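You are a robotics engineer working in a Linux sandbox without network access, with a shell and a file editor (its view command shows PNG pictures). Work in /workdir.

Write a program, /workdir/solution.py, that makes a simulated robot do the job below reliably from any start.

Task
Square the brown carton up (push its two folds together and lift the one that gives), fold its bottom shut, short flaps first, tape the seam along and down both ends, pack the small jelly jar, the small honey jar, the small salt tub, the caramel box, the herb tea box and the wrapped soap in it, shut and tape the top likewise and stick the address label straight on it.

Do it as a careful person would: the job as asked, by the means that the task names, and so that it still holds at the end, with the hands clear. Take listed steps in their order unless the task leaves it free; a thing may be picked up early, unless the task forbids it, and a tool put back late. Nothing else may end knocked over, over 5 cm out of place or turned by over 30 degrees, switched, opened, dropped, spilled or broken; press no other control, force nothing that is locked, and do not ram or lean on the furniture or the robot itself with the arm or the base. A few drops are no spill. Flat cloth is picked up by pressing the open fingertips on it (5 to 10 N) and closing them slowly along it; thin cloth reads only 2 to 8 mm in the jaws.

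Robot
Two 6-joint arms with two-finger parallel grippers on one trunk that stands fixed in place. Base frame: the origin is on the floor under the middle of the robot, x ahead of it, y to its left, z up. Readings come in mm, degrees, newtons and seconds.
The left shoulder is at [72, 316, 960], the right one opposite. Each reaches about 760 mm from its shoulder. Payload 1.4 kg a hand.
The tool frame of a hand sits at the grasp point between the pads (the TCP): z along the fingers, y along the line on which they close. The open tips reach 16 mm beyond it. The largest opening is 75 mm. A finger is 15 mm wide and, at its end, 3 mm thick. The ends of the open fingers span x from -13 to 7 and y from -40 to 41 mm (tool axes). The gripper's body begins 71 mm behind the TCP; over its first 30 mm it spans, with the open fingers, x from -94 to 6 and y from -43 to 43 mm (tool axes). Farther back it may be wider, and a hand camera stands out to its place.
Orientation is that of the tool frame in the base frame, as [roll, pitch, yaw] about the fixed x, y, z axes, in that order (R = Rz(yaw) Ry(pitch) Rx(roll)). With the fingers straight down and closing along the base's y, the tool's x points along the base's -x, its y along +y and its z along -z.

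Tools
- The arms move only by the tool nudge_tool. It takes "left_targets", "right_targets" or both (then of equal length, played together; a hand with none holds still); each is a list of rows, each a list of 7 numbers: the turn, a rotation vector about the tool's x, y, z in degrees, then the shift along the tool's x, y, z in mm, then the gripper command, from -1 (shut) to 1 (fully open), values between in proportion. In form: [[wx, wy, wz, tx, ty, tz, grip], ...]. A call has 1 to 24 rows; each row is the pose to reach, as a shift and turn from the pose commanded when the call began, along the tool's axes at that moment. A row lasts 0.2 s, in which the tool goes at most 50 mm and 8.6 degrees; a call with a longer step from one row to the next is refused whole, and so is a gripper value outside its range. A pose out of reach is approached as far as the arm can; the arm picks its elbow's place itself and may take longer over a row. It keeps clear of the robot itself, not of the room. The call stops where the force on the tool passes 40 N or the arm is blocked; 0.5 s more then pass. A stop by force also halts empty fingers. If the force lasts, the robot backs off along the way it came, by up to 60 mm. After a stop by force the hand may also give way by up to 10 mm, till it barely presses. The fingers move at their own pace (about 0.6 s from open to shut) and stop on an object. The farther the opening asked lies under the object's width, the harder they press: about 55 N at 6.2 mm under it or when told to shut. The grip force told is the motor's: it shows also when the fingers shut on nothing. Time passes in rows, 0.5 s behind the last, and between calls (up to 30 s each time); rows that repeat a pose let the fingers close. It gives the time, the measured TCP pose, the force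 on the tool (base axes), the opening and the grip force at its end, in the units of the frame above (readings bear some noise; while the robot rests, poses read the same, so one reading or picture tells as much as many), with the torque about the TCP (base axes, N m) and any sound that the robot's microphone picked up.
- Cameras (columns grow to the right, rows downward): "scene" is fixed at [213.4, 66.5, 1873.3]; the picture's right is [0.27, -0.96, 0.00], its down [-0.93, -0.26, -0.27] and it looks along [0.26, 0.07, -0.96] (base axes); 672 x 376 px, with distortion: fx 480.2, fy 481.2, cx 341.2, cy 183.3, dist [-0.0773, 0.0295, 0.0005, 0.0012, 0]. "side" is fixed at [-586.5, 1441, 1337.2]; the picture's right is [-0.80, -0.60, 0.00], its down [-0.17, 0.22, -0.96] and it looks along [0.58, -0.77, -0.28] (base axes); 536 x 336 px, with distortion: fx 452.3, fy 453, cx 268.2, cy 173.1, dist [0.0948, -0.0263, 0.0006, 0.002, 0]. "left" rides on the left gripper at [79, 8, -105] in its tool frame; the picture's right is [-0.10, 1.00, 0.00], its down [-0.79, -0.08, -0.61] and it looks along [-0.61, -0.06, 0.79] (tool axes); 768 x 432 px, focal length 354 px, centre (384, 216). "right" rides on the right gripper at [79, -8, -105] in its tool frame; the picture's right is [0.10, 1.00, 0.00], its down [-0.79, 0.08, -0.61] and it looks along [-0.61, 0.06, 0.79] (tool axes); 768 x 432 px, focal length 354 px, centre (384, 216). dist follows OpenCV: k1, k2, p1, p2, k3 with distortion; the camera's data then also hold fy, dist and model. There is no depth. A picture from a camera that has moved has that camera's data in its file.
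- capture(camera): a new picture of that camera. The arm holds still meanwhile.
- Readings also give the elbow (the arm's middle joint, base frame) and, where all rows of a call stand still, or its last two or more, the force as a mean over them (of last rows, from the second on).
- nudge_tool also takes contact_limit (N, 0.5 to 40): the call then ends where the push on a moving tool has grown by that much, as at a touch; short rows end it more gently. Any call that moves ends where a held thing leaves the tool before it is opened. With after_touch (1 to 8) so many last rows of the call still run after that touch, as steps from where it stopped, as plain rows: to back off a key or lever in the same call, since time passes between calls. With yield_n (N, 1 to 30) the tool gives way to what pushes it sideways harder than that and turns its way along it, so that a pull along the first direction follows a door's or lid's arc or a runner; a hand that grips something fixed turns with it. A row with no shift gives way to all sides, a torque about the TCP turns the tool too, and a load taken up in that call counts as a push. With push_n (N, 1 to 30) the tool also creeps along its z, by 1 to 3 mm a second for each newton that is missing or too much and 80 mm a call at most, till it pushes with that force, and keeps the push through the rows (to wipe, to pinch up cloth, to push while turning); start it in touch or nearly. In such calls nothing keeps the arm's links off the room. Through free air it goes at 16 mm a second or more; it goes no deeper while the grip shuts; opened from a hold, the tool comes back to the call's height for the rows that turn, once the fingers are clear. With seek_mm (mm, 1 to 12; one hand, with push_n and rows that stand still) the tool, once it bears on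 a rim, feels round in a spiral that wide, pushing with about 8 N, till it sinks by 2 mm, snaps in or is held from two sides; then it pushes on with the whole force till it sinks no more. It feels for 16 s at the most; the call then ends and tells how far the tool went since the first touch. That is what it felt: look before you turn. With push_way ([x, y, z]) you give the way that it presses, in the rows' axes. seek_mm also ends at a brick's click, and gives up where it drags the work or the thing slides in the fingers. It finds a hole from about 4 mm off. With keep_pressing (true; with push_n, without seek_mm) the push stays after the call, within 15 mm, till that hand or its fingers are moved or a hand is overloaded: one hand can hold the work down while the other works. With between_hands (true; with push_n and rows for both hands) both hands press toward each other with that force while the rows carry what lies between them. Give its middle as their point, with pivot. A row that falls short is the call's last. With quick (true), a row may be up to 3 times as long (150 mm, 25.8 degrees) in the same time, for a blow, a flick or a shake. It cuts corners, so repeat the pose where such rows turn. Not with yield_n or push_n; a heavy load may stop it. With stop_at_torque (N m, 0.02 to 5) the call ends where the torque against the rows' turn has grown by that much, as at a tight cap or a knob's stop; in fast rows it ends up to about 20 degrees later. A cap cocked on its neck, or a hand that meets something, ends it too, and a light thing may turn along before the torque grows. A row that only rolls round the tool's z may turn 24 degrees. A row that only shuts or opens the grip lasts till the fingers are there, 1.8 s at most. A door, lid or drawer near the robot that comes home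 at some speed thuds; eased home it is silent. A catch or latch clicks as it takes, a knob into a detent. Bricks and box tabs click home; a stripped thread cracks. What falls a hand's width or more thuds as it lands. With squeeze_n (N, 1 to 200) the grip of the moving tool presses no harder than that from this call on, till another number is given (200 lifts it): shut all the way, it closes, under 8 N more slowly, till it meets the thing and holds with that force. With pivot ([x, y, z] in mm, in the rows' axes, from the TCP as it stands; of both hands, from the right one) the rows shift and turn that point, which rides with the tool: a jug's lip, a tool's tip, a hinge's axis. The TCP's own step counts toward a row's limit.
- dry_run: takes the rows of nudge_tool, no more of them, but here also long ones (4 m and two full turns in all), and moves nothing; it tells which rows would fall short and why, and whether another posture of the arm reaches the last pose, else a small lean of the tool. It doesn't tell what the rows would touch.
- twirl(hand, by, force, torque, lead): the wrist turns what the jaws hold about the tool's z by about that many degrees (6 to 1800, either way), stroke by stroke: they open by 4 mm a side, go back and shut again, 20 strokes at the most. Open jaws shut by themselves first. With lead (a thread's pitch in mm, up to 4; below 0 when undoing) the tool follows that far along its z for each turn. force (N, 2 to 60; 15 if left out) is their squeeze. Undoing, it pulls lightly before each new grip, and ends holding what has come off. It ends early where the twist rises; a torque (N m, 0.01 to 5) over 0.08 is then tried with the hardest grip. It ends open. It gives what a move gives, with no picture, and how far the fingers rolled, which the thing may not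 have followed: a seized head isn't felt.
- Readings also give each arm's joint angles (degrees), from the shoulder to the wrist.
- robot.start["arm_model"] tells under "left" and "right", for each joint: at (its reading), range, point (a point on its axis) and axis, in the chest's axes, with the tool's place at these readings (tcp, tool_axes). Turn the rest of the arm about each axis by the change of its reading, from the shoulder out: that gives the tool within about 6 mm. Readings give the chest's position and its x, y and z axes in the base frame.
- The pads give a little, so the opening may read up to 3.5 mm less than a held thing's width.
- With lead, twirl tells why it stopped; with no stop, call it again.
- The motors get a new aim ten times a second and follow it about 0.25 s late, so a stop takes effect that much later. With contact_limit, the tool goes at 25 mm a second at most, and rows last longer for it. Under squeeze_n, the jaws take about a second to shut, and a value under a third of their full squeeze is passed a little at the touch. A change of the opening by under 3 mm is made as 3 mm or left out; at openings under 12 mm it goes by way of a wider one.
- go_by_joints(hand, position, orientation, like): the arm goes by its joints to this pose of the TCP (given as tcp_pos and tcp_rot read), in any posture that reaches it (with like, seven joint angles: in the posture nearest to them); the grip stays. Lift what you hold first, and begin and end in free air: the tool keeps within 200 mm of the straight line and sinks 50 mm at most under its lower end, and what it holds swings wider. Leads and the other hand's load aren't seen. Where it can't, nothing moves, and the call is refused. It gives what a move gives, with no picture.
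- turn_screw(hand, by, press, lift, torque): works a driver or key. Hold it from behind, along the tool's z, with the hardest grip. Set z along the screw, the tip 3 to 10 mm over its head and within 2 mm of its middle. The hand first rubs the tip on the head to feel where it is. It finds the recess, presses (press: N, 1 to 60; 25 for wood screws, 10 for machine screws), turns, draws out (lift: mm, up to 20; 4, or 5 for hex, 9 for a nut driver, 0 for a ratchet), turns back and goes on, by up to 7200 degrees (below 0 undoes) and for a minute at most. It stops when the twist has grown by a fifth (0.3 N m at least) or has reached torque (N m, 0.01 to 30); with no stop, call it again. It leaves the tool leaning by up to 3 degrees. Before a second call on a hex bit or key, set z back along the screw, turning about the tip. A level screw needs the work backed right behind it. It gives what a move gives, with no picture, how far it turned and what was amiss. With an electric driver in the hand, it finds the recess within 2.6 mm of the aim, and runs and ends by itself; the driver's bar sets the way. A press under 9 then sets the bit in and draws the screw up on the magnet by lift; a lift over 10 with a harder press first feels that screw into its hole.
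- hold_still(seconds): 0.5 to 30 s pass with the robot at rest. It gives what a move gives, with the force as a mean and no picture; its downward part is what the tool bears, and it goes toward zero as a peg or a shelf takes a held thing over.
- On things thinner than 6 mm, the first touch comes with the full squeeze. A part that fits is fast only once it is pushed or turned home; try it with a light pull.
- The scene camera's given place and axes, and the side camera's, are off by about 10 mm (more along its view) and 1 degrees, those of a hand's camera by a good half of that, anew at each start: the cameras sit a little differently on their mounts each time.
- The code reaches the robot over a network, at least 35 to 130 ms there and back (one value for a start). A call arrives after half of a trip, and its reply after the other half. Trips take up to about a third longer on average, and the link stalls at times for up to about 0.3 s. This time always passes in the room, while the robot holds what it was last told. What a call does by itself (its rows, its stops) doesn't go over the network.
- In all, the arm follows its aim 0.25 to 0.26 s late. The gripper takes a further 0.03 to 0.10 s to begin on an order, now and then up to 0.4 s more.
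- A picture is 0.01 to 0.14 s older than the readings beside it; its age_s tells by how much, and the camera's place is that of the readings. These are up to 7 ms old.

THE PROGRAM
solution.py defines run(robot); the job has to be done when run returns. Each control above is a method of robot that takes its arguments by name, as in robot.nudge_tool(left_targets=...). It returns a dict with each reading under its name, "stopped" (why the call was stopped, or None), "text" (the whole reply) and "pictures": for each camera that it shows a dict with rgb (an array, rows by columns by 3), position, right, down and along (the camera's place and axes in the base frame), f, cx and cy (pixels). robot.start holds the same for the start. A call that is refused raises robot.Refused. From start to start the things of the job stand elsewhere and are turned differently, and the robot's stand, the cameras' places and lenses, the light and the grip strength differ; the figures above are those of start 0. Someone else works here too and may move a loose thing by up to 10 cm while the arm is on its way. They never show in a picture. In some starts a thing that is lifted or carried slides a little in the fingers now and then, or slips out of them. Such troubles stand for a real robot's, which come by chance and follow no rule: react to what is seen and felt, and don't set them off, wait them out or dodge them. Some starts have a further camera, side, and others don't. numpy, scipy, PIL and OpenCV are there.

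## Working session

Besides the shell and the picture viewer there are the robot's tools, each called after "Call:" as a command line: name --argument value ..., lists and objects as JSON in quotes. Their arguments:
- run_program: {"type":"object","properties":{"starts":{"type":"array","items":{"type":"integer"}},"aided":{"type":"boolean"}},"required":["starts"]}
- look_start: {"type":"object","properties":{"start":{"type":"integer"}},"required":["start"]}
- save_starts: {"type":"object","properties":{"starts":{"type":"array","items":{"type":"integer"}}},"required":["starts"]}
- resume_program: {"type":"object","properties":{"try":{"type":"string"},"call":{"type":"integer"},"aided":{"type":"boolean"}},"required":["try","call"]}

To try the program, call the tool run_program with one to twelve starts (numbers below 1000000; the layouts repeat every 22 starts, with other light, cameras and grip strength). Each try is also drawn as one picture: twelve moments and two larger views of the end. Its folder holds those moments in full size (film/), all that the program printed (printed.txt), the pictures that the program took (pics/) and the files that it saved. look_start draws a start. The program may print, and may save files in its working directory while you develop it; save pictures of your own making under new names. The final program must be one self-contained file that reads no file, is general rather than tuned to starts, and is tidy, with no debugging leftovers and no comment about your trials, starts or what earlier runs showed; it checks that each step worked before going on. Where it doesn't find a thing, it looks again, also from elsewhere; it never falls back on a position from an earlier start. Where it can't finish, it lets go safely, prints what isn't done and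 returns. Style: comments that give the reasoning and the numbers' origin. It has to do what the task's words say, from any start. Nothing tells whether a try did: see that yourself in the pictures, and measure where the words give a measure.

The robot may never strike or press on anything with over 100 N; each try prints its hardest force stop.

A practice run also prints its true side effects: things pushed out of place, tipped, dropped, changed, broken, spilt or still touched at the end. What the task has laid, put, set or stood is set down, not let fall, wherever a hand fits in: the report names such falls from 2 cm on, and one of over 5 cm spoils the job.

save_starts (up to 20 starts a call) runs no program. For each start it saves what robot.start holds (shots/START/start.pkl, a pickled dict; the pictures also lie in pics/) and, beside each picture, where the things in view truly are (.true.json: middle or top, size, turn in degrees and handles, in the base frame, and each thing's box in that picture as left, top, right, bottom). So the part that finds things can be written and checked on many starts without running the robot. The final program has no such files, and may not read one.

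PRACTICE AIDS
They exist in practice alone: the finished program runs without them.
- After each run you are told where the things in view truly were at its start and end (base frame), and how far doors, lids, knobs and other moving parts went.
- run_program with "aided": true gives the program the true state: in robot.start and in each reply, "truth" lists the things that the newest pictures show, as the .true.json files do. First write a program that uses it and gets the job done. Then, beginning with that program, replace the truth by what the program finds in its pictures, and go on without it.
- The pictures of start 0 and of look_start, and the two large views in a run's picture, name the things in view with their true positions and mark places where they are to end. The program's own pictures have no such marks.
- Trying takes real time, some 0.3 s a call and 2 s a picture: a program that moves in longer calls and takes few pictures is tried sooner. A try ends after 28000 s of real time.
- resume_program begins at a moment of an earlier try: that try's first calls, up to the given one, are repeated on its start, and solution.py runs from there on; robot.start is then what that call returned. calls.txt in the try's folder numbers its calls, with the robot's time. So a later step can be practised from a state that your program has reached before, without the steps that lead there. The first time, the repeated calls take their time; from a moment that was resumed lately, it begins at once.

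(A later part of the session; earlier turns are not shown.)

```bash
cd /workdir; cat dev/kin.py dev/core.py
```

```text
import numpy as np
from scipy.spatial.transform import Rotation as Rot
np.set_printoptions(precision=1,suppress=True,linewidth=160)
SIDE={'left':-1.0,'right':1.0}
BASE={'left':np.array([60.,300.,960.]),'right':np.array([60.,-300.,960.])}
L0,L1,L2,L3,BEND=20.0,264.0,252.2,74.0,13.77
TOOL=np.array([44.0,0,166.3])
QLO=np.array([-148,-88,2,-88,2,-118.]); QHI=np.array([173,118,175,88,178,118.])
X,Y,Z=np.eye(3)
def V(*a): return np.array(a,float)
def unit(v):
    v=np.asarray(v,float); return v/np.linalg.norm(v)
def rot(axis,deg): return Rot.from_rotvec(unit(axis)*np.radians(deg)).as_matrix()
def cosd(a): return np.cos(np.radians(a))
def sind(a): return np.sin(np.radians(a))
def wrap(a): return (a+180)%360-180
def fk(h,q,links=False):
    s=SIDE[h]; az=s*q[0]
    u=V(cosd(az),sind(az),0); n=V(-sind(az),cosd(az),0)
    d=lambda e: cosd(e)*u+sind(e)*Z
    S=BASE[h]+L0*u; E=S+L1*d(90-q[1]); P=E+L2*d(90-q[1]-q[2]+BEND)
    dd=d(90-q[1]-q[2]-q[3]); W=P+L3*dd
    R=np.c_[np.cross(n,dd),n,dd]@rot(X,s*(q[4]-90))@rot(Z,s*q[5])
    if links: return S,E,P,W,W+R@TOOL,R
    return W+R@TOOL,R
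def ik(h,p,R):
    """returns q, margin (deg; <0 infeasible)"""
    s=SIDE[h]; W=p-R@TOOL; w=W-BASE[h]
    az=np.degrees(np.arctan2(w[1],w[0]))
    u=V(cosd(az),sind(az),0); n=V(-sind(az),cosd(az),0)
    z=R[:,2]; e=np.degrees(np.arctan2(z[2],z@u))
    if e>90: e-=360
    dd=cosd(e)*u+sind(e)*Z
    M=np.c_[np.cross(n,dd),n,dd].T@R
    a5=np.degrees(np.arctan2(-M[1,2],M[2,2])); a6=np.degrees(np.arctan2(-M[0,1],M[0,0]))
    r=w@u-L0-L3*cosd(e); hh=w[2]-L3*sind(e); D=np.hypot(r,hh)
    c=(D*D-L1*L1-L2*L2)/(2*L1*L2)
    over=max(0,D-L1-L2)
    b=np.degrees(np.arccos(np.clip(c,-1,1)))
    e1=np.degrees(np.arctan2(hh,r)+np.arctan2(L2*sind(b),L1+L2*cosd(b)))
    q2=90-e1; q3=b+BEND; q4=wrap(90-q2-q3-e)
    q=V(s*az,q2,q3,q4,90+s*a5,s*a6)
    m=min((q-QLO).min(),(QHI-q).min(),b-12-over)
    return q,m
def frame(z,x=None,y=None):
    z=unit(z)
    if x is not None:
        x=np.asarray(x,float); x=unit(x-z*(x@z)); return np.c_[x,np.cross(z,x),z]
    y=np.asarray(y,float); y=unit(y-z*(y@z)); return np.c_[np.cross(y,z),y,z]
import numpy as np, pickle, os
from kin import *
KP=V(80,80,80,10,10,10)
LAG=V(.25,.6,.55,.42,.42,.42)
def rv(x): return Rot.from_rotvec(np.radians(x)).as_matrix()
def rotvec(R): return np.degrees(Rot.from_matrix(R).as_rotvec())
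def axes(h,q):
    s=SIDE[h]; S,E,P,W,T,R=fk(h,q,True); n=V(-sind(s*q[0]),cosd(s*q[0]),0)
    return np.array([s*Z,n,n,n,s*(R@rot(Z,-s*q[5]))[:,0],s*R[:,2]]),np.array([BASE[h],S,E,P,W,W]),T,R
def jac(h,q,pt):
    A,P,T,R=axes(h,q); return np.cross(A,(T+R@pt-P)/1000)     # 6x3: torque per N
def weight(h,q):
    A,P,T,R=axes(h,q); t=np.zeros(6)
    for m,c,n in ((1.2,(P[1]+P[2])/2,2),(1.0,(P[2]+P[3])/2,3),(.5,(P[3]+P[4])/2,4),(.8,P[4]+R@V(10,0,60),6)):
        t[:n]+=np.cross(A[:n],(c-P[:n])/1000)@V(0,0,-9.81*m)
    return t
def spheres(h,q,gap):
    S,E,P,W,T,R=fk(h,q,True); g=gap/2; o=[]
    for k in (1,-1):
        o+=[(-3,k*(g+2),10,5),(-5,k*(g+4),-3,8),(-8,k*(g+7),-20,12),(-25,k*(g+8),-35,13),(-8,k*(g+12),-47,15),(-42,k*(g+12),-54,15),(-76,k*(g+12),-56,15),(-14,k*25,-72,20),(-74,k*25,-72,20)]
    o+=[(-44,0,-100,32),(-44,0,-135,32),(-44,0,-166,34),(82,-8*SIDE[h],-108,20),(10,0,-135,8),(45,0,-128,8)]
    o=np.array(o,float); x5=(R@rot(Z,-SIDE[h]*q[5]))[:,0]
    c=[W-70*x5,(W+P)/2-30*x5]+[P+(E-P)*t for t in (0,.2,.4,.6,.8,1)]+[E+(S-E)*t for t in (.2,.4,.6)]
    return np.r_[T+o[:,:3]@R.T,c],np.r_[o[:,3],40,38,38,36,36,36,42,52,42,36,36]
NAMES='tip f1 f2 f3 root root root plate plate'.split()*2+'m6 m6 m6 cam rod rod m5 m5 P fore fore fore fore elbow up up up'.split()
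def boxdist(c,box):
    d=abs((c-box[0])@box[2])-box[1]; return np.linalg.norm(np.maximum(d,0),axis=-1)+np.minimum(d.max(-1),0)
class Arm:
    def __init__(s,b,h):
        s.b=b; s.h=h; s.off=np.zeros(6); s.flex=np.zeros(6); s.load=None; s.trim=np.zeros(6); s.lag=np.zeros(6)
        s.cam=np.zeros(6); s.grip=1.0; s.sync()
    def read(s):
        r=s.b.r; return np.array(r[s.h+'_tcp_pos'],float),Rot.from_euler('xyz',r[s.h+'_tcp_rot'],degrees=True).as_matrix()
    def q(s): return ik(s.h,*s.read())[0]
    def sync(s):
        s.qc=s.q(); s.aim=s.pose(); s.push=None; s.trim=np.zeros(6); s.lag=np.zeros(6); s.qc=s.qc+s.ff(s.qc,None)
    def err(s,q): return s.off+s.flex*weight(s.h,q)
    def pose(s):
        q=s.q(); return fk(s.h,q+s.err(q))
    @property
    def p(s): return s.pose()[0]
    @property
    def R(s): return s.pose()[1]
    @property
    def gap(s): return s.b.r[s.h+'_finger_gap']
    def ff(s,q,push):
        t=np.zeros(6)
        if s.load: t+=jac(s.h,q,s.load[1])@V(0,0,s.load[0])
        if push is not None: t+=jac(s.h,q,push[1])@push[0]
        return np.degrees(t/KP)
    def felt(s,pt=V(0,0,12)):
        """force the hand exerts at tool point pt, from the joints' deflection"""
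        q=s.q(); t=np.radians(s.qc-q-s.ff(q,None))*KP; w=1/(np.radians(LAG)*KP)
        return np.linalg.lstsq(jac(s.h,q,pt)*w[:,None],t*w,rcond=None)[0]
    def motor(s,p,R):
        q,m=ik(s.h,p,R); return q-s.err(q-s.off),m
    def plan(s,way,step=40,turn=7.5,n=None,joint=False,pt=V(0,0,0)):
        """way: [(p,R,grip,push)], None = keep; returns rows (q_true-motor, grip, push)"""
        p0,R0=s.aim; g0=s.grip; f0=s.push; out=[]
        for w in way:
            w=list(w)+[None]*(4-len(w))
            R=R0 if w[1] is None else w[1]; p=p0+R0@pt-R@pt if w[0] is None else np.asarray(w[0],float)-R@pt; g=g0 if w[2] is None else w[2]
            f=f0 if w[3] is None else (np.asarray(w[3],float),pt if pt.any() else V(0,0,12))
            v=rotvec(R0.T@R); qa,qb=s.motor(p0,R0)[0],s.motor(p,R)[0]
            k=n or max(1,int(np.ceil(max(np.linalg.norm(p+R@pt-p0-R0@pt)/step,np.linalg.norm(p-p0)/step,np.linalg.norm(v)/turn,abs(qb-qa).max()/turn if joint else 0))))
            for i in range(1,k+1):
                t=i/k; Ri=R0@rv(v*t)
                q,m=(qa+(qb-qa)*t,s.motor(p,R)[1]) if joint else s.motor((p0+R0@pt)*(1-t)+(p+R@pt)*t-Ri@pt,Ri)
                if m<0 and i==k: print('  LIMIT',s.h,round(m),q); assert m>-8
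                fi=None if f is None else ((f[0]*t+(0 if f0 is None else f0[0])*(1-t)),f[1])
                out.append((q,g,fi,(p,R)))
            p0,R0,g0,f0=p,R,g,f
        return out
class Bot:
    def __init__(s,robot):
        s.robot=robot; s.r=robot.start; s.n=0; s.verbose=True
        s.L=Arm(s,'left'); s.R=Arm(s,'right'); s.mem={}; s.obst={'mount':(V(42,0,872),V(140,430,38),np.eye(3))}
    def call(s,name,**kw):
        r=getattr(s.robot,name)(**kw); s.n+=1
        if 'left_tcp_pos' in r: s.r=r
        return r
    def snap(s,c): return s.call('capture',camera=c)['pictures'][c]
    def play(s,plans,tag=None,**kw):
        n=max(map(len,plans.values())); Q={}; worst={}
        for i in range(n):
            B={}
            for a in (s.L,s.R):
                q,g=(plans[a][min(i,len(plans[a])-1)][:2]) if a in plans else (a.q(),a.grip)
                B[a]=c,r=spheres(a.h,q+a.err(q),(g+1)*37.5)
                if a not in plans: continue
                D={k:boxdist(c,v)-r for k,v in s.obst.items()}; D['table']=np.where(np.isin(NAMES,('tip','f1','f2')),99,c[:,2]-r-720)
                for k,d in D.items():
                    if d.min()<worst.get((a.h,k),(4,))[0]: worst[a.h,k]=(d.min().round(),NAMES[d.argmin()])
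            d=np.linalg.norm(B[s.L][0][:,None]-B[s.R][0],axis=-1)-B[s.L][1][:,None]-B[s.R][1]
            if d.min()<worst.get('arms',(10,))[0]: worst['arms']=(d.min().round(),[NAMES[j] for j in np.unravel_index(d.argmin(),d.shape)])
        if worst: print('  CLEAR',s.n,{k:(float(v[0]),v[1]) for k,v in worst.items()}); assert min(v[0] for v in worst.values())>-20
        for a,P in plans.items():
            P=P+[P[-1]]*(n-len(P)); Q[a]=[]; last=a.motor(*a.aim)[0]
            for q,g,f,_ in P:
                a.lag=np.clip(a.lag+(q-last),-LAG,LAG); last=q
                c=np.clip(q+a.ff(q,f)+a.lag+a.trim,QLO+1.5,QHI-1.5); c[2]=max(c[2],BEND+16)
                Q[a].append((c,g))
            a.aim=P[-1][3]; a.push=P[-1][2]; a.grip=P[-1][1]
        rows={a:[] for a in Q}; prev={a:a.qc for a in Q}
        for i in range(n):
            k=1
            for a in Q:
                (p0,R0),(p1,R1)=fk(a.h,prev[a]),fk(a.h,Q[a][i][0])
                k=max(k,int(np.ceil(max(np.linalg.norm(p1-p0)/46,np.linalg.norm(rotvec(R0.T@R1))/8))))
            for a in Q:
                rows[a]+=[(prev[a]+(Q[a][i][0]-prev[a])*j/k,Q[a][i][1]) for j in range(1,k+1)]; prev[a]=Q[a][i][0]
        for i in range(0,len(next(iter(rows.values()))),24):
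            args={}
            for a,P in rows.items():
                p0,R0=fk(a.h,a.qc); args[a.h+'_targets']=[]
                for q,g in P[i:i+24]:
                    p,R=fk(a.h,q); args[a.h+'_targets'].append([*map(float,rotvec(R0.T@R)),*map(float,R0.T@(p-p0)),float(g)])
                a.qc=q
            r=s.call('nudge_tool',**args,**kw)
            extra=[l for l in r['text'].split('\n') if not l.startswith(('clock','left','right','chest','stops so'))]
            if extra: print('  TEXT',extra)
            short=[k for k in r if 'out of reach' in k]
            for k in short: print('  SHORT',s.n,k[:5],r[k])
            if r['stopped'] or short:
                for a in rows:
                    if r['stopped'] or any(k.startswith(a.h) for k in short): a.sync()
                break
        if s.verbose and tag!='': 
            for a in plans: s.show(a,tag or '')
        return r
    def show(s,a,tag=''):
        p,R=a.pose()
        print(f"#{s.n} {tag} {a.h[0]} p{p.round()} err{(p-a.aim[0]).round()} {np.linalg.norm(rotvec(R@a.aim[1].T)):.0f}deg felt{a.felt(a.push[1] if a.push is not None else V(0,0,12))} gap {a.gap}".replace('. ',' ').replace('.]',']').replace('  ',' '))
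    def move(s,a,p=None,R=None,g=None,f=None,tag=None,step=40,turn=7.5,joint=False,pt=V(0,0,0),n=None,**kw):
        return s.play({a:a.plan([(p,R,g,f)],step,turn,n,joint,pt)},tag,**kw)
    def move2(s,L,R,tag=None,step=40,turn=7.5,joint=False,pt=V(0,0,0),**kw):
        n=max(len(s.L.plan([L],step,turn,None,joint,pt)),len(s.R.plan([R],step,turn,None,joint,pt)))
        return s.play({s.L:s.L.plan([L],n=n,joint=joint,pt=pt),s.R:s.R.plan([R],n=n,joint=joint,pt=pt)},tag,**kw)
    def save(s,name):
        pickle.dump((s.n,[{k:v for k,v in a.__dict__.items() if k!='b'} for a in (s.L,s.R)],(s.mem,s.obst)),open(name+'.ck','wb')); print('CKPT',name,'call',s.n)
    def restore(s,run,name):
        s.n,A,(s.mem,s.obst)=pickle.load(open(f'/workdir/runs/{run}/{name}.ck','rb'))
        s.L.__dict__.update(A[0]); s.R.__dict__.update(A[1])
CAM={'left':(V(79,8,-105),unit([-0.61,-0.06,0.79])),'right':(V(79,-8,-105),unit([-0.61,0.06,0.79]))}
from lib import look_pose,look_near,toolR,gunR,ROLLER
def tr(b,*keys):
    o=''
    for t in b.r.get('truth',[]):
        if any(k in t['name'] for k in keys):
            n=t['name'].replace('brown carton','c').replace(' flap','').replace('bottom','B').replace('top','T')
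            o+=f" {n} {t['now'] if 'now' in t else [int(v) for v in t.get('centre',t.get('top'))]+[t.get('yaw'),t.get('tilt')]};"
    print('    ',o)
```

```bash
cd /workdir; cat dev/job.py dev/ex.py dev/opt.py
```

```text
from ex import *
from opt import *
CAP=V(-3,-10,2)
def prep17(b):
    L,R=b.L,b.R
    b.obst['feeder']=(V(570,335,757),V(75,55,39),np.eye(3)); b.obst['gun']=(V(590,-310,749),V(154,63,29),rot(Z,45))
    b.move(L,V(433,266,900),tool(),1,joint=True,tag=''); b.snap('left'); b.move(L,V(433,266,850),tag=''); b.snap('left')
    pickplace(b,L,V(*truth(b,'small jelly jar')['centre'])+Z*10,V(330,560,762))
    b.move(R,V(485,-30,800),tool(15),1,joint=True,pt=TIP,tag=''); b.move(R,V(485,-30,732),pt=TIP,step=20,tag='')
    b.move(R,f=V(0,0,-4),pt=TIP,n=2,tag=''); b.move(R,V(455,-130,732),f=V(0,-2,-4),pt=TIP,step=15,tag=''); b.move(R,V(455,-130,800),f=0*X,pt=TIP,step=20,tag=''); st(b)
def square(b):
    L,R=b.L,b.R
    c=V(*truth(b,'brown carton inside')['top']); yl=c[1]+110; x=c[0]+45
    def fold(th): return V(x,yl-220-150*cosd(th),724+150*sind(th))
    def diag(th): return unit(V(0,220+150*cosd(th),-150*sind(th)))
    b.move(L,V(x,yl+20,780),tool(5,-35),-1,joint=True,pt=TIP,tag=''); b.move(R,V(x,yl-390,780),tool(5,0),-1,joint=True,pt=TIP,tag='')
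    both(b,V(x,yl+15,725),V(x,yl-385,722),None,None,tag='')
    both(b,V(x,yl+3,725),V(x,yl-373,722),V(0,-3,-2),V(0,3,-1),tag='')
    both(b,None,None,V(0,-12,-3),V(0,12,-1),tag=''); both(b,None,V(x,yl-373,745),None,V(0,12,0),tag='')
    for f in (16,20,24,28):
        both(b,None,None,V(0,-f,-3),V(0,f,0),tag=''); st(b)
        if truth(b,'brown carton left wall')['now']>4: print('opened at',f); break
    for th,f in ((13,16),(22,14),(32,12),(45,9),(60,7),(75,5),(90,4),(100,3)):
        d=diag(th)
        both(b,None,fold(th)+V(0,-4,-10),V(0,-f*d[1],-1),d*f,n=4,tag='',Rl=tool(5,-max(35,th-62)),Rr=tool(5+th/5,-th/10))
    st(b)
    b.play({R:R.plan([(fold(th)+V(0,-4,-10),None,None,0*X) for th in (85,70,55,40)]+[(fold(40)+V(0,-30,40),)],pt=TIP,step=15)},tag=''); st(b)
    th=truth(b,'brown carton left wall')['now']
    b.move(R,fold(th)+V(0,-30,40),tool(15,35),1,pt=CAP,tag=''); b.move(R,fold(th)+V(0,-4,4),pt=CAP,step=15,tag='')
    for th,f in ((60,5),(75,4),(90,3)):
        d=diag(th); both(b,None,fold(th)+V(0,-4,4),V(0,-f*d[1],-1),d*f,n=4,tag='',ptr=CAP)
    both(b,None,fold(105)+V(0,-4,4),V(0,-1,-1),V(0,1,-7),n=4,ptr=CAP,tag=''); st(b)
    b.move(L,V(x,yl+90,850),tool(5,-30),f=0*X,pt=TIP,tag='')
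    b.play({R:R.plan([(fold(th)+V(0,-4,4),tool(22,35),None,V(0,0,-8)) for th in (120,135)],pt=CAP,step=10)}); st(b)
    b.call('hold_still',seconds=25)
    b.play({R:R.plan([(fold(th)+V(0,-4,4),None,None,V(0,0,0)) for th in (120,105,90)]+[(fold(85)+V(0,-50,60),)],pt=CAP,step=10)},tag=''); st(b)
def tip_up(b,c,r,zc,h,dx=0):
    """c: middle of the walls; pinch r in front of it, end with the middle at height zc"""
    L,R=b.L,b.R; p=c-X*r
    for a,k in ((L,1),(R,-1)):
        b.move(a,p+V(0,k*150,100),tool(20,-48*k),-1,joint=True,pt=TIP,tag='')
    both(b,p+Y*135,p-Y*135,None,None,n=6,tag='')
    both(b,p+Y*117,p-Y*117,None,None,tag=''); both(b,None,None,V(0,-5.5,0),V(0,5.5,0)); st(b)
    for t,z in ((.33,.6),(.66,.85),(1,1)):
        q=p+(V(c[0]+dx,c[1],h)-p)*V(t,t,z)
        both(b,q+Y*117,q-Y*117,None,None,n=7,tag=''); st(b)
    q=V(c[0]+dx,c[1],zc+r)
    both(b,q+Y*117,q-Y*117,None,None,n=5); st(b)
    both(b,None,None,0*X,0*X,tag=''); both(b,q+Y*150,q-Y*150,None,None,tag=''); st(b)
def carton(b):
    for c in ('scene','left','right'):
        if c!='scene': b.snap(c)
        for k in ('brown carton left wall','brown carton right wall','brown carton'):
            if any(t['name']==k for t in b.r['truth']): truth(b,k); b.mem['t'+k]=b.n
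        if all(b.mem.get('t'+k,-9)>b.n-3 for k in ('brown carton left wall','brown carton right wall','brown carton')): break
    cl,cr,cf=[V(*b.mem[k]['centre']) for k in ('brown carton left wall','brown carton right wall','brown carton')]
    C=(cl+cr)/2; a=unit((cl-cr)*V(1,1,0)); d=unit((cf-C)*V(1,1,0))
    if a[1]<0: a=-a
    if d[0]<0: d=-d
    return C,a,d
def az(v): return np.degrees(np.arctan2(v[1],v[0]))

def short_flaps(b,tops=(0,30,60,90,110,130),g=.3):
    L,R=b.L,b.R
    C,a,d=carton(b); yaw=az(a)-90; print(C,a,d)
    def P(k,t,r=60,o=5): return C+k*110*a+Z*47+r*(Z*cosd(t)-k*a*sind(t))+o*(k*a*cosd(t)+Z*sind(t))
    def T(k): return tool(0,-30*k,-90*k,yaw)
    for h,k in((L,1),(R,-1)): b.move(h,P(k,0,60,40),T(k),g,joint=True,pt=TIP,tag='')
    for t in tops:
        both(b,P(1,t),P(-1,t),None,None,n=4,tag=None if t>80 else ''); st(b)
    b.snap('left'); b.save('short')
    both(b,P(1,90,60,20),P(-1,90,60,20),None,None,n=4,tag='');  both(b,P(1,30,80,30),P(-1,30,80,30),None,None,n=4,tag=''); st(b)
def pp(b):
    b.snap('scene'); print('    ',[(t['name'][13:14],[int(v) for v in t['centre']],t.get('now',(t.get('tilt'),t.get('yaw')))) for t in b.r['truth'] if t['name'] in('brown carton','brown carton left wall','brown carton right wall')])
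def park(b,a):
    k=-SIDE[a.h]; b.move(a,V(250,k*420,1000),tool(0,0,0,0),joint=True,tag='')
def stand(b,c,a,C,az1=35,tau=30):
    """tube lying with wall middle c, long axis a (pointing left); right hand takes the right flap"""
    R=b.R; m=np.cross(Z,a); F0=np.c_[a,m,Z]
    T=F0.T@tool(90-tau,0,0,az(a)-90); g=V(-110,113,15)
    a1=V(cosd(az1),sind(az1),0); F1=np.c_[a1,Z,np.cross(a1,Z)]
    b.move(R,c+F0@(g+V(0,30,90)),tool(45,0,0,az(a)-90),0.2,joint=True,tag='')
    b.move(R,c+F0@(g+V(0,30,12)),F0@T,joint=True,tag=''); b.move(R,c+F0@g,step=10,tag='in')
    b.play({R:R.plan([(None,None,-1)],n=5)},squeeze_n=200); R.load=(1.2,T.T@(-g))
    v=rotvec(F1@F0.T); way=[]
    for t in (0,.2,.4,.6,.8,1):
        F=rv(v*t)@F0; low=127*abs(F[2,1])+77*abs(F[2,2])+112*abs(F[2,0])
        p=c+(C-c)*t; p[2]=720+low+25; way.append((p+F@g,F@T))
    b.play({R:R.plan(way,step=25,turn=5)},tag='flip'); pp(b)
    p=V(C[0],C[1],720+127)+F1@g
    R.load=None; b.move(R,p,step=8,tag='down'); pp(b)

def let_go(b,a,back=40):
    b.play({a:a.plan([(None,None,0)],n=4)},tag=''); b.move(a,a.aim[0]+Z*back,tag='')
def box(b,cams=('scene','left','right')):
    """standing carton from the truth"""
    for c in cams:
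        b.snap(c); T={t['name'][13:]:t for t in b.r['truth'] if t['name'].startswith('brown carton')}
        if '' in T or 'inside' in T: break
    t=T.get('',T.get('inside')); yaw=t['yaw']; a=V(cosd(yaw),sind(yaw),0)
    th=[T[k]['now'] if k!='back wall' else 180-T[k]['now'] for k in('left wall','right wall','back wall') if k in T]; th=th[0] if th else 90
    if '' in T:
        F=V(*T['']['centre']); up=-1 if F[2]<800 else 1; C=F+75*(rot(Z,up*th)@a)
    else: C=V(*t['top'][:2],847 if t['top'][2]>880 else 777)
    B=Box(C,(yaw+45)%180-45); B.th=th; print('     box',C.round(),B.az,th); return B
def normal(B,k,t): e=B.side(k)[0]; return -(e*cosd(t)+Z*sind(t))
def angs(keys,t,rest):
    return [t if k in keys else r for k,r in zip(('a+','a-','n+','n-'),rest)]
def fold2(b,B,keys,top,f,rest,r=55,along=(0,0),g=-1):
    L,R=b.L,b.R; ts=(0,45,90,top); T={}
    for a,k,al in zip((L,R),keys,along):
        e=B.side(k)[0]; b.obst['half']=(B.C-e*(200-3)+Z*150,V(200,300,300),np.c_[e,np.cross(Z,e),Z])
        T[a]=best(b,a,[B.on(k,0,100,30,al)]+[B.on(k,t,r,3,al) for t in ts],[B.boxes(angs(keys,t,rest)) for t in (0,)+ts],prefer=-Z,other=None,gap=(g+1)*37.5); del b.obst['half']
    A=list(zip((L,R),keys,along))
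    b.play({a:a.plan([(B.on(k,0,100,30,al),T[a],g)],pt=TIP,joint=True) for a,k,al in A},tag='')
    b.play({a:a.plan([(B.on(k,0,r,20,al),)],pt=TIP,n=2) for a,k,al in A},tag='')
    def go(t0,t1,f,tag='',o=3):
        b.play({a:sum([[a.plan([(B.on(k,t,r,o,al),None,None,normal(B,k,t)*f*min(1,(t+10)/40))],pt=TIP,n=1)[0]] for t in np.linspace(t0,t1,int(abs(t1-t0)/10)+1)],[]) for a,k,al in A},tag=tag)
    return go
def tip_angle(a,B,k):
    e,H,_=B.side(k); v=a.p+a.R@TIP-H; return np.degrees(np.arctan2(-v@e,v[2])),np.hypot(v@e,v[2])
def fold(b,a,B,k,top,f,rest,r=60,al=0,fmax=12,T=None,log=False):
    ts=(0,45,90,top); t=rest[('a+','a-','n+','n-').index(k)]
    if T is None: T=best(b,a,[B.on(k,0,100,30,al)]+[B.on(k,t,r,3,al) for t in ts],[B.boxes(angs((k,),t,rest)) for t in (0,)+ts],prefer=-Z)
    b.play({a:a.plan([(B.on(k,t,105,30,al),T,-1)],pt=TIP,joint=True)+a.plan([(B.on(k,t,r,20,al),T,-1)],pt=TIP,n=1)*2},tag='')
    for i in range(9):
        t1=min(top,t+40)
        b.play({a:[a.plan([(B.on(k,u,r,3,al),None,None,normal(B,k,u)*f*min(1,(u+10)/40))],pt=TIP,n=1)[0] for u in np.linspace(t,t1,5)[1:]]},tag='')
        m,rr=tip_angle(a,B,k); print(f'   fold {k} aim {t1:.0f} at {m:.0f} r {rr:.0f} f {f} felt',a.felt(TIP))
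        if log: st(b)
        if m>top-8: return True
        if m<t1-10: f=min(fmax,f+1.5)
        t=max(0,m)
def unfold(b,a,B,k,t0,r=60,al=0):
    b.play({a:[a.plan([(B.on(k,u,rr,o,al),None,None,0*X)],pt=TIP,n=1)[0] for u,rr,o in((t0-15,r,3),(90,r,3),(70,r,8),(60,r,35),(60,r+10,75))]},tag='')
def hold_flap(b,a,B,k,rest,al=0):
    e,H,_=B.side(k); p=B.on(k,0,62,0,al); w=np.cross(Z,e)
    C=np.array([frame(-Z*cosd(t)+w*sind(t),y=s*e) for t in range(-50,51,10) for s in (1,-1)])
    T=best(b,a,[p+Z*45,p],[B.boxes(angs((k,),None,rest))]*2,pt=0*X,gap=40,C=C,prefer=-Z)
    b.move(a,p+Z*55,T,0.1,joint=True,tag=''); b.move(a,p,step=20,tag=''); b.play({a:a.plan([(None,None,-1)],n=3)})
from core import *
def start(robot,run=None,ck=None,cal='start0'):
    b=Bot(robot)
    if run: b.restore(run,ck)
    else:
        C=pickle.load(open(f'/workdir/dev/cal_{cal}.pkl','rb'))
        for a in (b.L,b.R): x=C[a.h]; a.off=x[:6]; a.cam=x[6:12]; a.flex=x[12:]; a.sync()
    return b
def settle(b,a,n=2,tol=2.5,tag='settle'):
    for i in range(n):
        if np.linalg.norm(a.p-a.aim[0])<tol: break
        a.trim=a.trim+a.motor(*a.aim)[0]-a.q(); b.move(a,tag='')
    b.show(a,tag)
def look(b,a,eye,at,lift=20,g=-1):
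    b.move(a,*look_near(a.h,eye,at,lift),g,joint=True,tag=''); b.snap(a.h)
GAM=30; GRIP=V(45,0,-12); RPT=toolR(GAM).T@(ROLLER-GRIP)
def pick_gun(b):
    a=b.R; G=rot(Z,45); R=G@toolR(GAM); p=V(545,-319,749)+G@GRIP
    b.move(a,p+Z*120,R,1,joint=True); b.move(a,p+Z*40); b.move(a,p,step=10); settle(b,a); a.trim*=0
    b.move(a,g=-1,n=5); a.load=(4.3,toolR(GAM).T@(V(105,10,0)-GRIP)); b.move(a,p+Z*180,step=20)
def lean(az,deg,y):
    """tool pointing down, leaning its tips toward azimuth az by deg; closing axis near y"""
    return frame(V(cosd(az)*sind(deg),sind(az)*sind(deg),-cosd(deg)),y=y)
RD=frame(-Z,x=-X)
def tool(fwd=0,side=0,spin=0,yaw=0):
    """down; spin about own axis (ccw from above), tips toward +y by side, tips forward by fwd, all in a frame yawed by yaw"""
    return rot(Z,yaw)@rot(Y,-fwd)@rot(X,side)@rot(Z,spin)@RD
def truth(b,name):
    for t in b.r.get('truth',[]):
        if t['name']==name: b.mem[name]=t
    return b.mem.get(name)
def st(b,cam='scene'):
    b.snap(cam); T={t['name']:t for t in b.r['truth']}; o=''
    for k in ('brown carton','brown carton inside'):
        if k in T: t=T[k]; o+=f" {k[6:7]}{k[13:15]} {[int(v) for v in t.get('centre',t.get('top'))]} yaw {t.get('yaw')} tilt {t.get('tilt')};"
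    for k,t in sorted(T.items(),key=lambda kt:kt[0].split()[::-1]):
        if 'now' in t: o+=' '+''.join(w[0] for w in k.split()[2:4])+f"={t['now']:.0f}"
    print('    ',o)
TIP=V(-3,0,16); PAD=V(-3,-37.5,13)
def pickplace(b,a,p,q,R=None):
    R=tool(0,0,0,0) if R is None else R
    b.move(a,p+Z*90,R,1,joint=True,tag=''); b.move(a,p,step=20,tag=''); b.move(a,g=-1,n=4,tag=''); b.move(a,p+Z*110,tag='')
    b.move(a,q+Z*110,joint=True,tag=''); b.move(a,q,step=20,tag=''); b.move(a,g=1,n=4,tag=''); b.move(a,q+Z*110,tag='')
def both(b,pl,pr,fl,fr,n=3,tag=None,Rl=None,Rr=None,ptl=TIP,ptr=TIP):
    b.play({b.L:b.L.plan([(pl,Rl,None,fl)],pt=ptl,n=n),b.R:b.R.plan([(pr,Rr,None,fr)],pt=ptr,n=n)},tag=tag)
from core import *
def vik(h,p,R):
    s=SIDE[h]; W=p-R@TOOL; w=W-BASE[h]; A=np.arctan2(w[...,1],w[...,0]); O=0*A
    u=np.stack([np.cos(A),np.sin(A),O],-1); n=np.stack([-np.sin(A),np.cos(A),O],-1); z=R[...,2]
    e=np.arctan2(z[...,2],(z*u).sum(-1)); e=np.where(e>np.pi/2,e-2*np.pi,e)
    dd=np.cos(e)[...,None]*u+np.sin(e)[...,None]*Z; x5=np.cross(n,dd)
    a5=np.arctan2(-(n*z).sum(-1),(dd*z).sum(-1)); a6=np.arctan2(-(x5*R[...,1]).sum(-1),(x5*R[...,0]).sum(-1))
    r=(w*u).sum(-1)-L0-L3*np.cos(e); hh=w[...,2]-L3*np.sin(e); D=np.hypot(r,hh)
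    b=np.arccos(np.clip((D*D-L1*L1-L2*L2)/(2*L1*L2),-1,1)); e1=np.arctan2(hh,r)+np.arctan2(L2*np.sin(b),L1+L2*np.cos(b))
    q=np.degrees(np.stack([s*A,np.pi/2-e1,b,e1-b-e,s*a5,s*a6],-1))+V(0,0,BEND,-BEND,90,0); q[...,3]=wrap(q[...,3])
    m=np.minimum(np.minimum(q-QLO,QHI-q).min(-1),np.degrees(b)-20-np.maximum(0,D-L1-L2))
    S=BASE[h]+L0*u; E=S+L1*(np.cos(e1)[...,None]*u+np.sin(e1)[...,None]*Z); P=W-L3*dd
    return q,m,(S,E,P,W,x5)
def hand_spheres(h,gap):
    g=gap/2; o=[]
    for k in (1,-1):
        o+=[(-3,k*(g+2),10,5),(-5,k*(g+4),-3,8),(-8,k*(g+7),-20,12),(-25,k*(g+8),-35,13),(-8,k*(g+12),-47,15),(-42,k*(g+12),-54,15),(-76,k*(g+12),-56,15),(-14,k*25,-72,20),(-74,k*25,-72,20)]
    o+=[(-44,0,-100,32),(-44,0,-135,32),(-44,0,-166,34),(82,-8*SIDE[h],-108,20),(10,0,-135,8),(45,0,-128,8)]
    return np.array(o,float)
def body(h,p,R,gap):
    q,m,(S,E,P,W,x5)=vik(h,p,R); o=hand_spheres(h,gap)
    c=[W-70*x5,(W+P)/2-30*x5]+[P+(E-P)*t for t in (0,.2,.4,.6,.8,1)]+[E+(S-E)*t for t in (.2,.4,.6)]
    return np.concatenate([p[...,None,:]+np.einsum('...ij,kj->...ki',R,o[:,:3]),np.stack(c,-2)],-2),np.r_[o[:,3],40,38,38,36,36,36,42,52,42,36,36],q,m
SOFT=np.isin(NAMES,('tip','f1','f2'))
def cands(tilts=(0,10,20,30,40,50,60),daz=22.5,dspin=15):
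    o=[]
    for t in tilts:
        for A in (np.arange(0,360,daz) if t else [0]):
            T=rot(V(sind(A),-cosd(A),0),t)
            o+=[T@rot(Z,s)@frame(-Z,x=-X) for s in np.arange(0,360,dspin)]
    return np.array(o)
ALL=cands()
def best(b,a,pts,boxes=None,pt=V(-3,0,16),gap=0,C=None,prefer=None,cap=20,wp=.15,other=True,show=True):
    """one orientation for all pts; boxes: list per point of boxes that only the finger ends may touch"""
    C=ALL if C is None else C; keep=np.arange(len(C)); clear=np.full(len(C),float(cap)); marg=np.full(len(C),99.); who=np.full(len(C),'',object)
    o=b.R if a is b.L else b.L
    oc=body(o.h,*o.aim,(o.grip+1)*37.5)[:2] if other is True else other
    for i,p in enumerate(pts):
        R=C[keep]; P=p-R@pt; q,m,_=vik(a.h,P,R); q=q-a.off
        m=np.minimum(m,np.minimum(q-QLO,QHI-q).min(-1)); marg[keep]=np.minimum(marg[keep],m)
        ok=m>min(3,m.max()-1); keep=keep[ok]; c,r,_,_=body(a.h,P[ok],R[ok],gap)
        D={k:boxdist(c,v)-r for k,v in b.obst.items()}; D['table']=np.where(SOFT,99,c[...,2]-r-720)
        for j,v in enumerate(boxes[i] if boxes else []): D[j]=np.where(SOFT,99,boxdist(c,v)-r)
        if oc: D['arm']=(np.linalg.norm(c[:,:,None]-oc[0],axis=-1)-oc[1]).min(-1)-r
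        for k,d in D.items():
            w=d.min(-1)<clear[keep]; clear[keep[w]]=d.min(-1)[w]; who[keep[w]]=[f'{i}/{k}/{NAMES[j]}' for j in d.argmin(-1)[w]]
    sc=clear[keep]+np.minimum(marg[keep],15)
    if prefer is not None:
        dev=np.degrees(np.arccos(np.clip(C[keep][...,2]@prefer if prefer.ndim==1 else (np.einsum('nij,ij->n',C[keep],prefer)-1)/2,-1,1))); sc=sc-wp*dev
    k=keep[sc.argmax()]; R=C[k]
    if show: print(f'  best {a.h[0]} tilt {np.degrees(np.arccos(-R[2,2])):.0f} az {np.degrees(np.arctan2(R[1,2],R[0,2])):.0f} cam {np.degrees(np.arctan2(R[1,0],R[0,0])):.0f} clear {clear[k]:.0f} {who[k]} marg {marg[k]:.0f}')
    return R
class Box:
    """standing carton: C = middle of the walls, a = long axis; flaps up"""
    def __init__(s,C,az): s.C=np.asarray(C,float); s.az=az; s.a=V(cosd(az),sind(az),0); s.n=np.cross(Z,s.a)
    def side(s,k):  # 'a+','a-','n+','n-' -> outward, hinge middle, half length
        e=(s.a if k[0]=='a' else s.n)*(1 if k[1]=='+' else -1)
        return (e,s.C+110*e+47*Z,71) if k[0]=='a' else (e,s.C+75*e+50.5*Z,106)
    def on(s,k,t,r=60,o=3,along=0):
        e,H,_=s.side(k); return H+r*(Z*cosd(t)-e*sind(t))+o*(e*cosd(t)+Z*sind(t))+along*(s.n if k[0]=='a' else s.a)
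    def flap(s,k,t):
        e,H,w=s.side(k); u=Z*cosd(t)-e*sind(t); return (H+38*u,V(38,w,2),np.c_[u,np.cross(Z,e),np.cross(u,np.cross(Z,e))])
    def wall(s,k):
        e,H,w=s.side(k); return (V(H[0],H[1],(H[2]+720)/2),V((H[2]-720)/2,w+4,2),np.c_[Z,np.cross(Z,e),-e])
    def boxes(s,ang):
        return [s.flap(k,t) for k,t in zip(('a+','a-','n+','n-'),ang) if t is not None]+[s.wall(k) for k in ('a+','a-','n+','n-')]
if __name__=='__main__':
    import time
    R=ALL[::37]; p=V(400,-100,850)+0*R[:,0]
    q,m,_=vik('right',p,R); print(max(abs(ik('right',p[i],R[i])[0]-q[i]).max() for i in range(len(R))))
    i=20; print(abs(spheres('right',q[i],0)[0]-body('right',p,R,0)[0][i]).max())
def score(b,a,P,R,gaps,boxes,other=None,cap=20):
    """P[N,K,3] TCP, R[N,K,3,3] -> clear, margin, who, spheres"""
    N,K=P.shape[:2]; clear=np.full(N,float(cap)); marg=np.full(N,99.); who=np.full(N,'',object); S=[]
    for i in range(K):
        c,r,q,m=body(a.h,P[:,i],R[:,i],gaps[i]); q=q-a.off; S.append(c)
        marg=np.minimum(marg,np.minimum(m,np.minimum(q-QLO,QHI-q).min(-1)))
        D={k:boxdist(c,v)-r for k,v in b.obst.items()}; D['table']=np.where(SOFT,99,c[...,2]-r-720)
        for j,v in enumerate(boxes[i]): D[j]=np.where(SOFT,99,boxdist(c,v)-r)
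        if other: D['arm']=(np.linalg.norm(c[:,:,None]-other[0],axis=-1)-other[1]).min(-1)-r
        for k,d in D.items():
            w=d.min(-1)<clear; clear[w]=d.min(-1)[w]; who[w]=[f'{i}/{k}/{NAMES[j]}' for j in d.argmin(-1)[w]]
    return clear,marg,who,(np.stack(S,1),r)
def pair(sl,sr,bl=0,br=0,top=25):
    """best pair of candidates for both arms"""
    v=[s[0]+np.minimum(s[1],12)-100*(s[1]<3)+x for s,x in((sl,bl),(sr,br))]; I,J=[np.argsort(-x)[:top] for x in v]; o=[]
    for i in I:
        d=(np.linalg.norm(sl[3][0][i][None,:,:,None]-sr[3][0][J][:,:,None],axis=-1)-sl[3][1][:,None]-sr[3][1]).min((1,2,3))
        o+=[(v[0][i]+v[1][j]+2*min(x,25),i,j,x) for j,x in zip(J,d)]
    _,i,j,d=max(o); print(f'  pair arms {d:.0f}',[(round(s[0][k]),round(s[1][k]),s[2][k]) for s,k in((sl,i),(sr,j))]); return i,j
```

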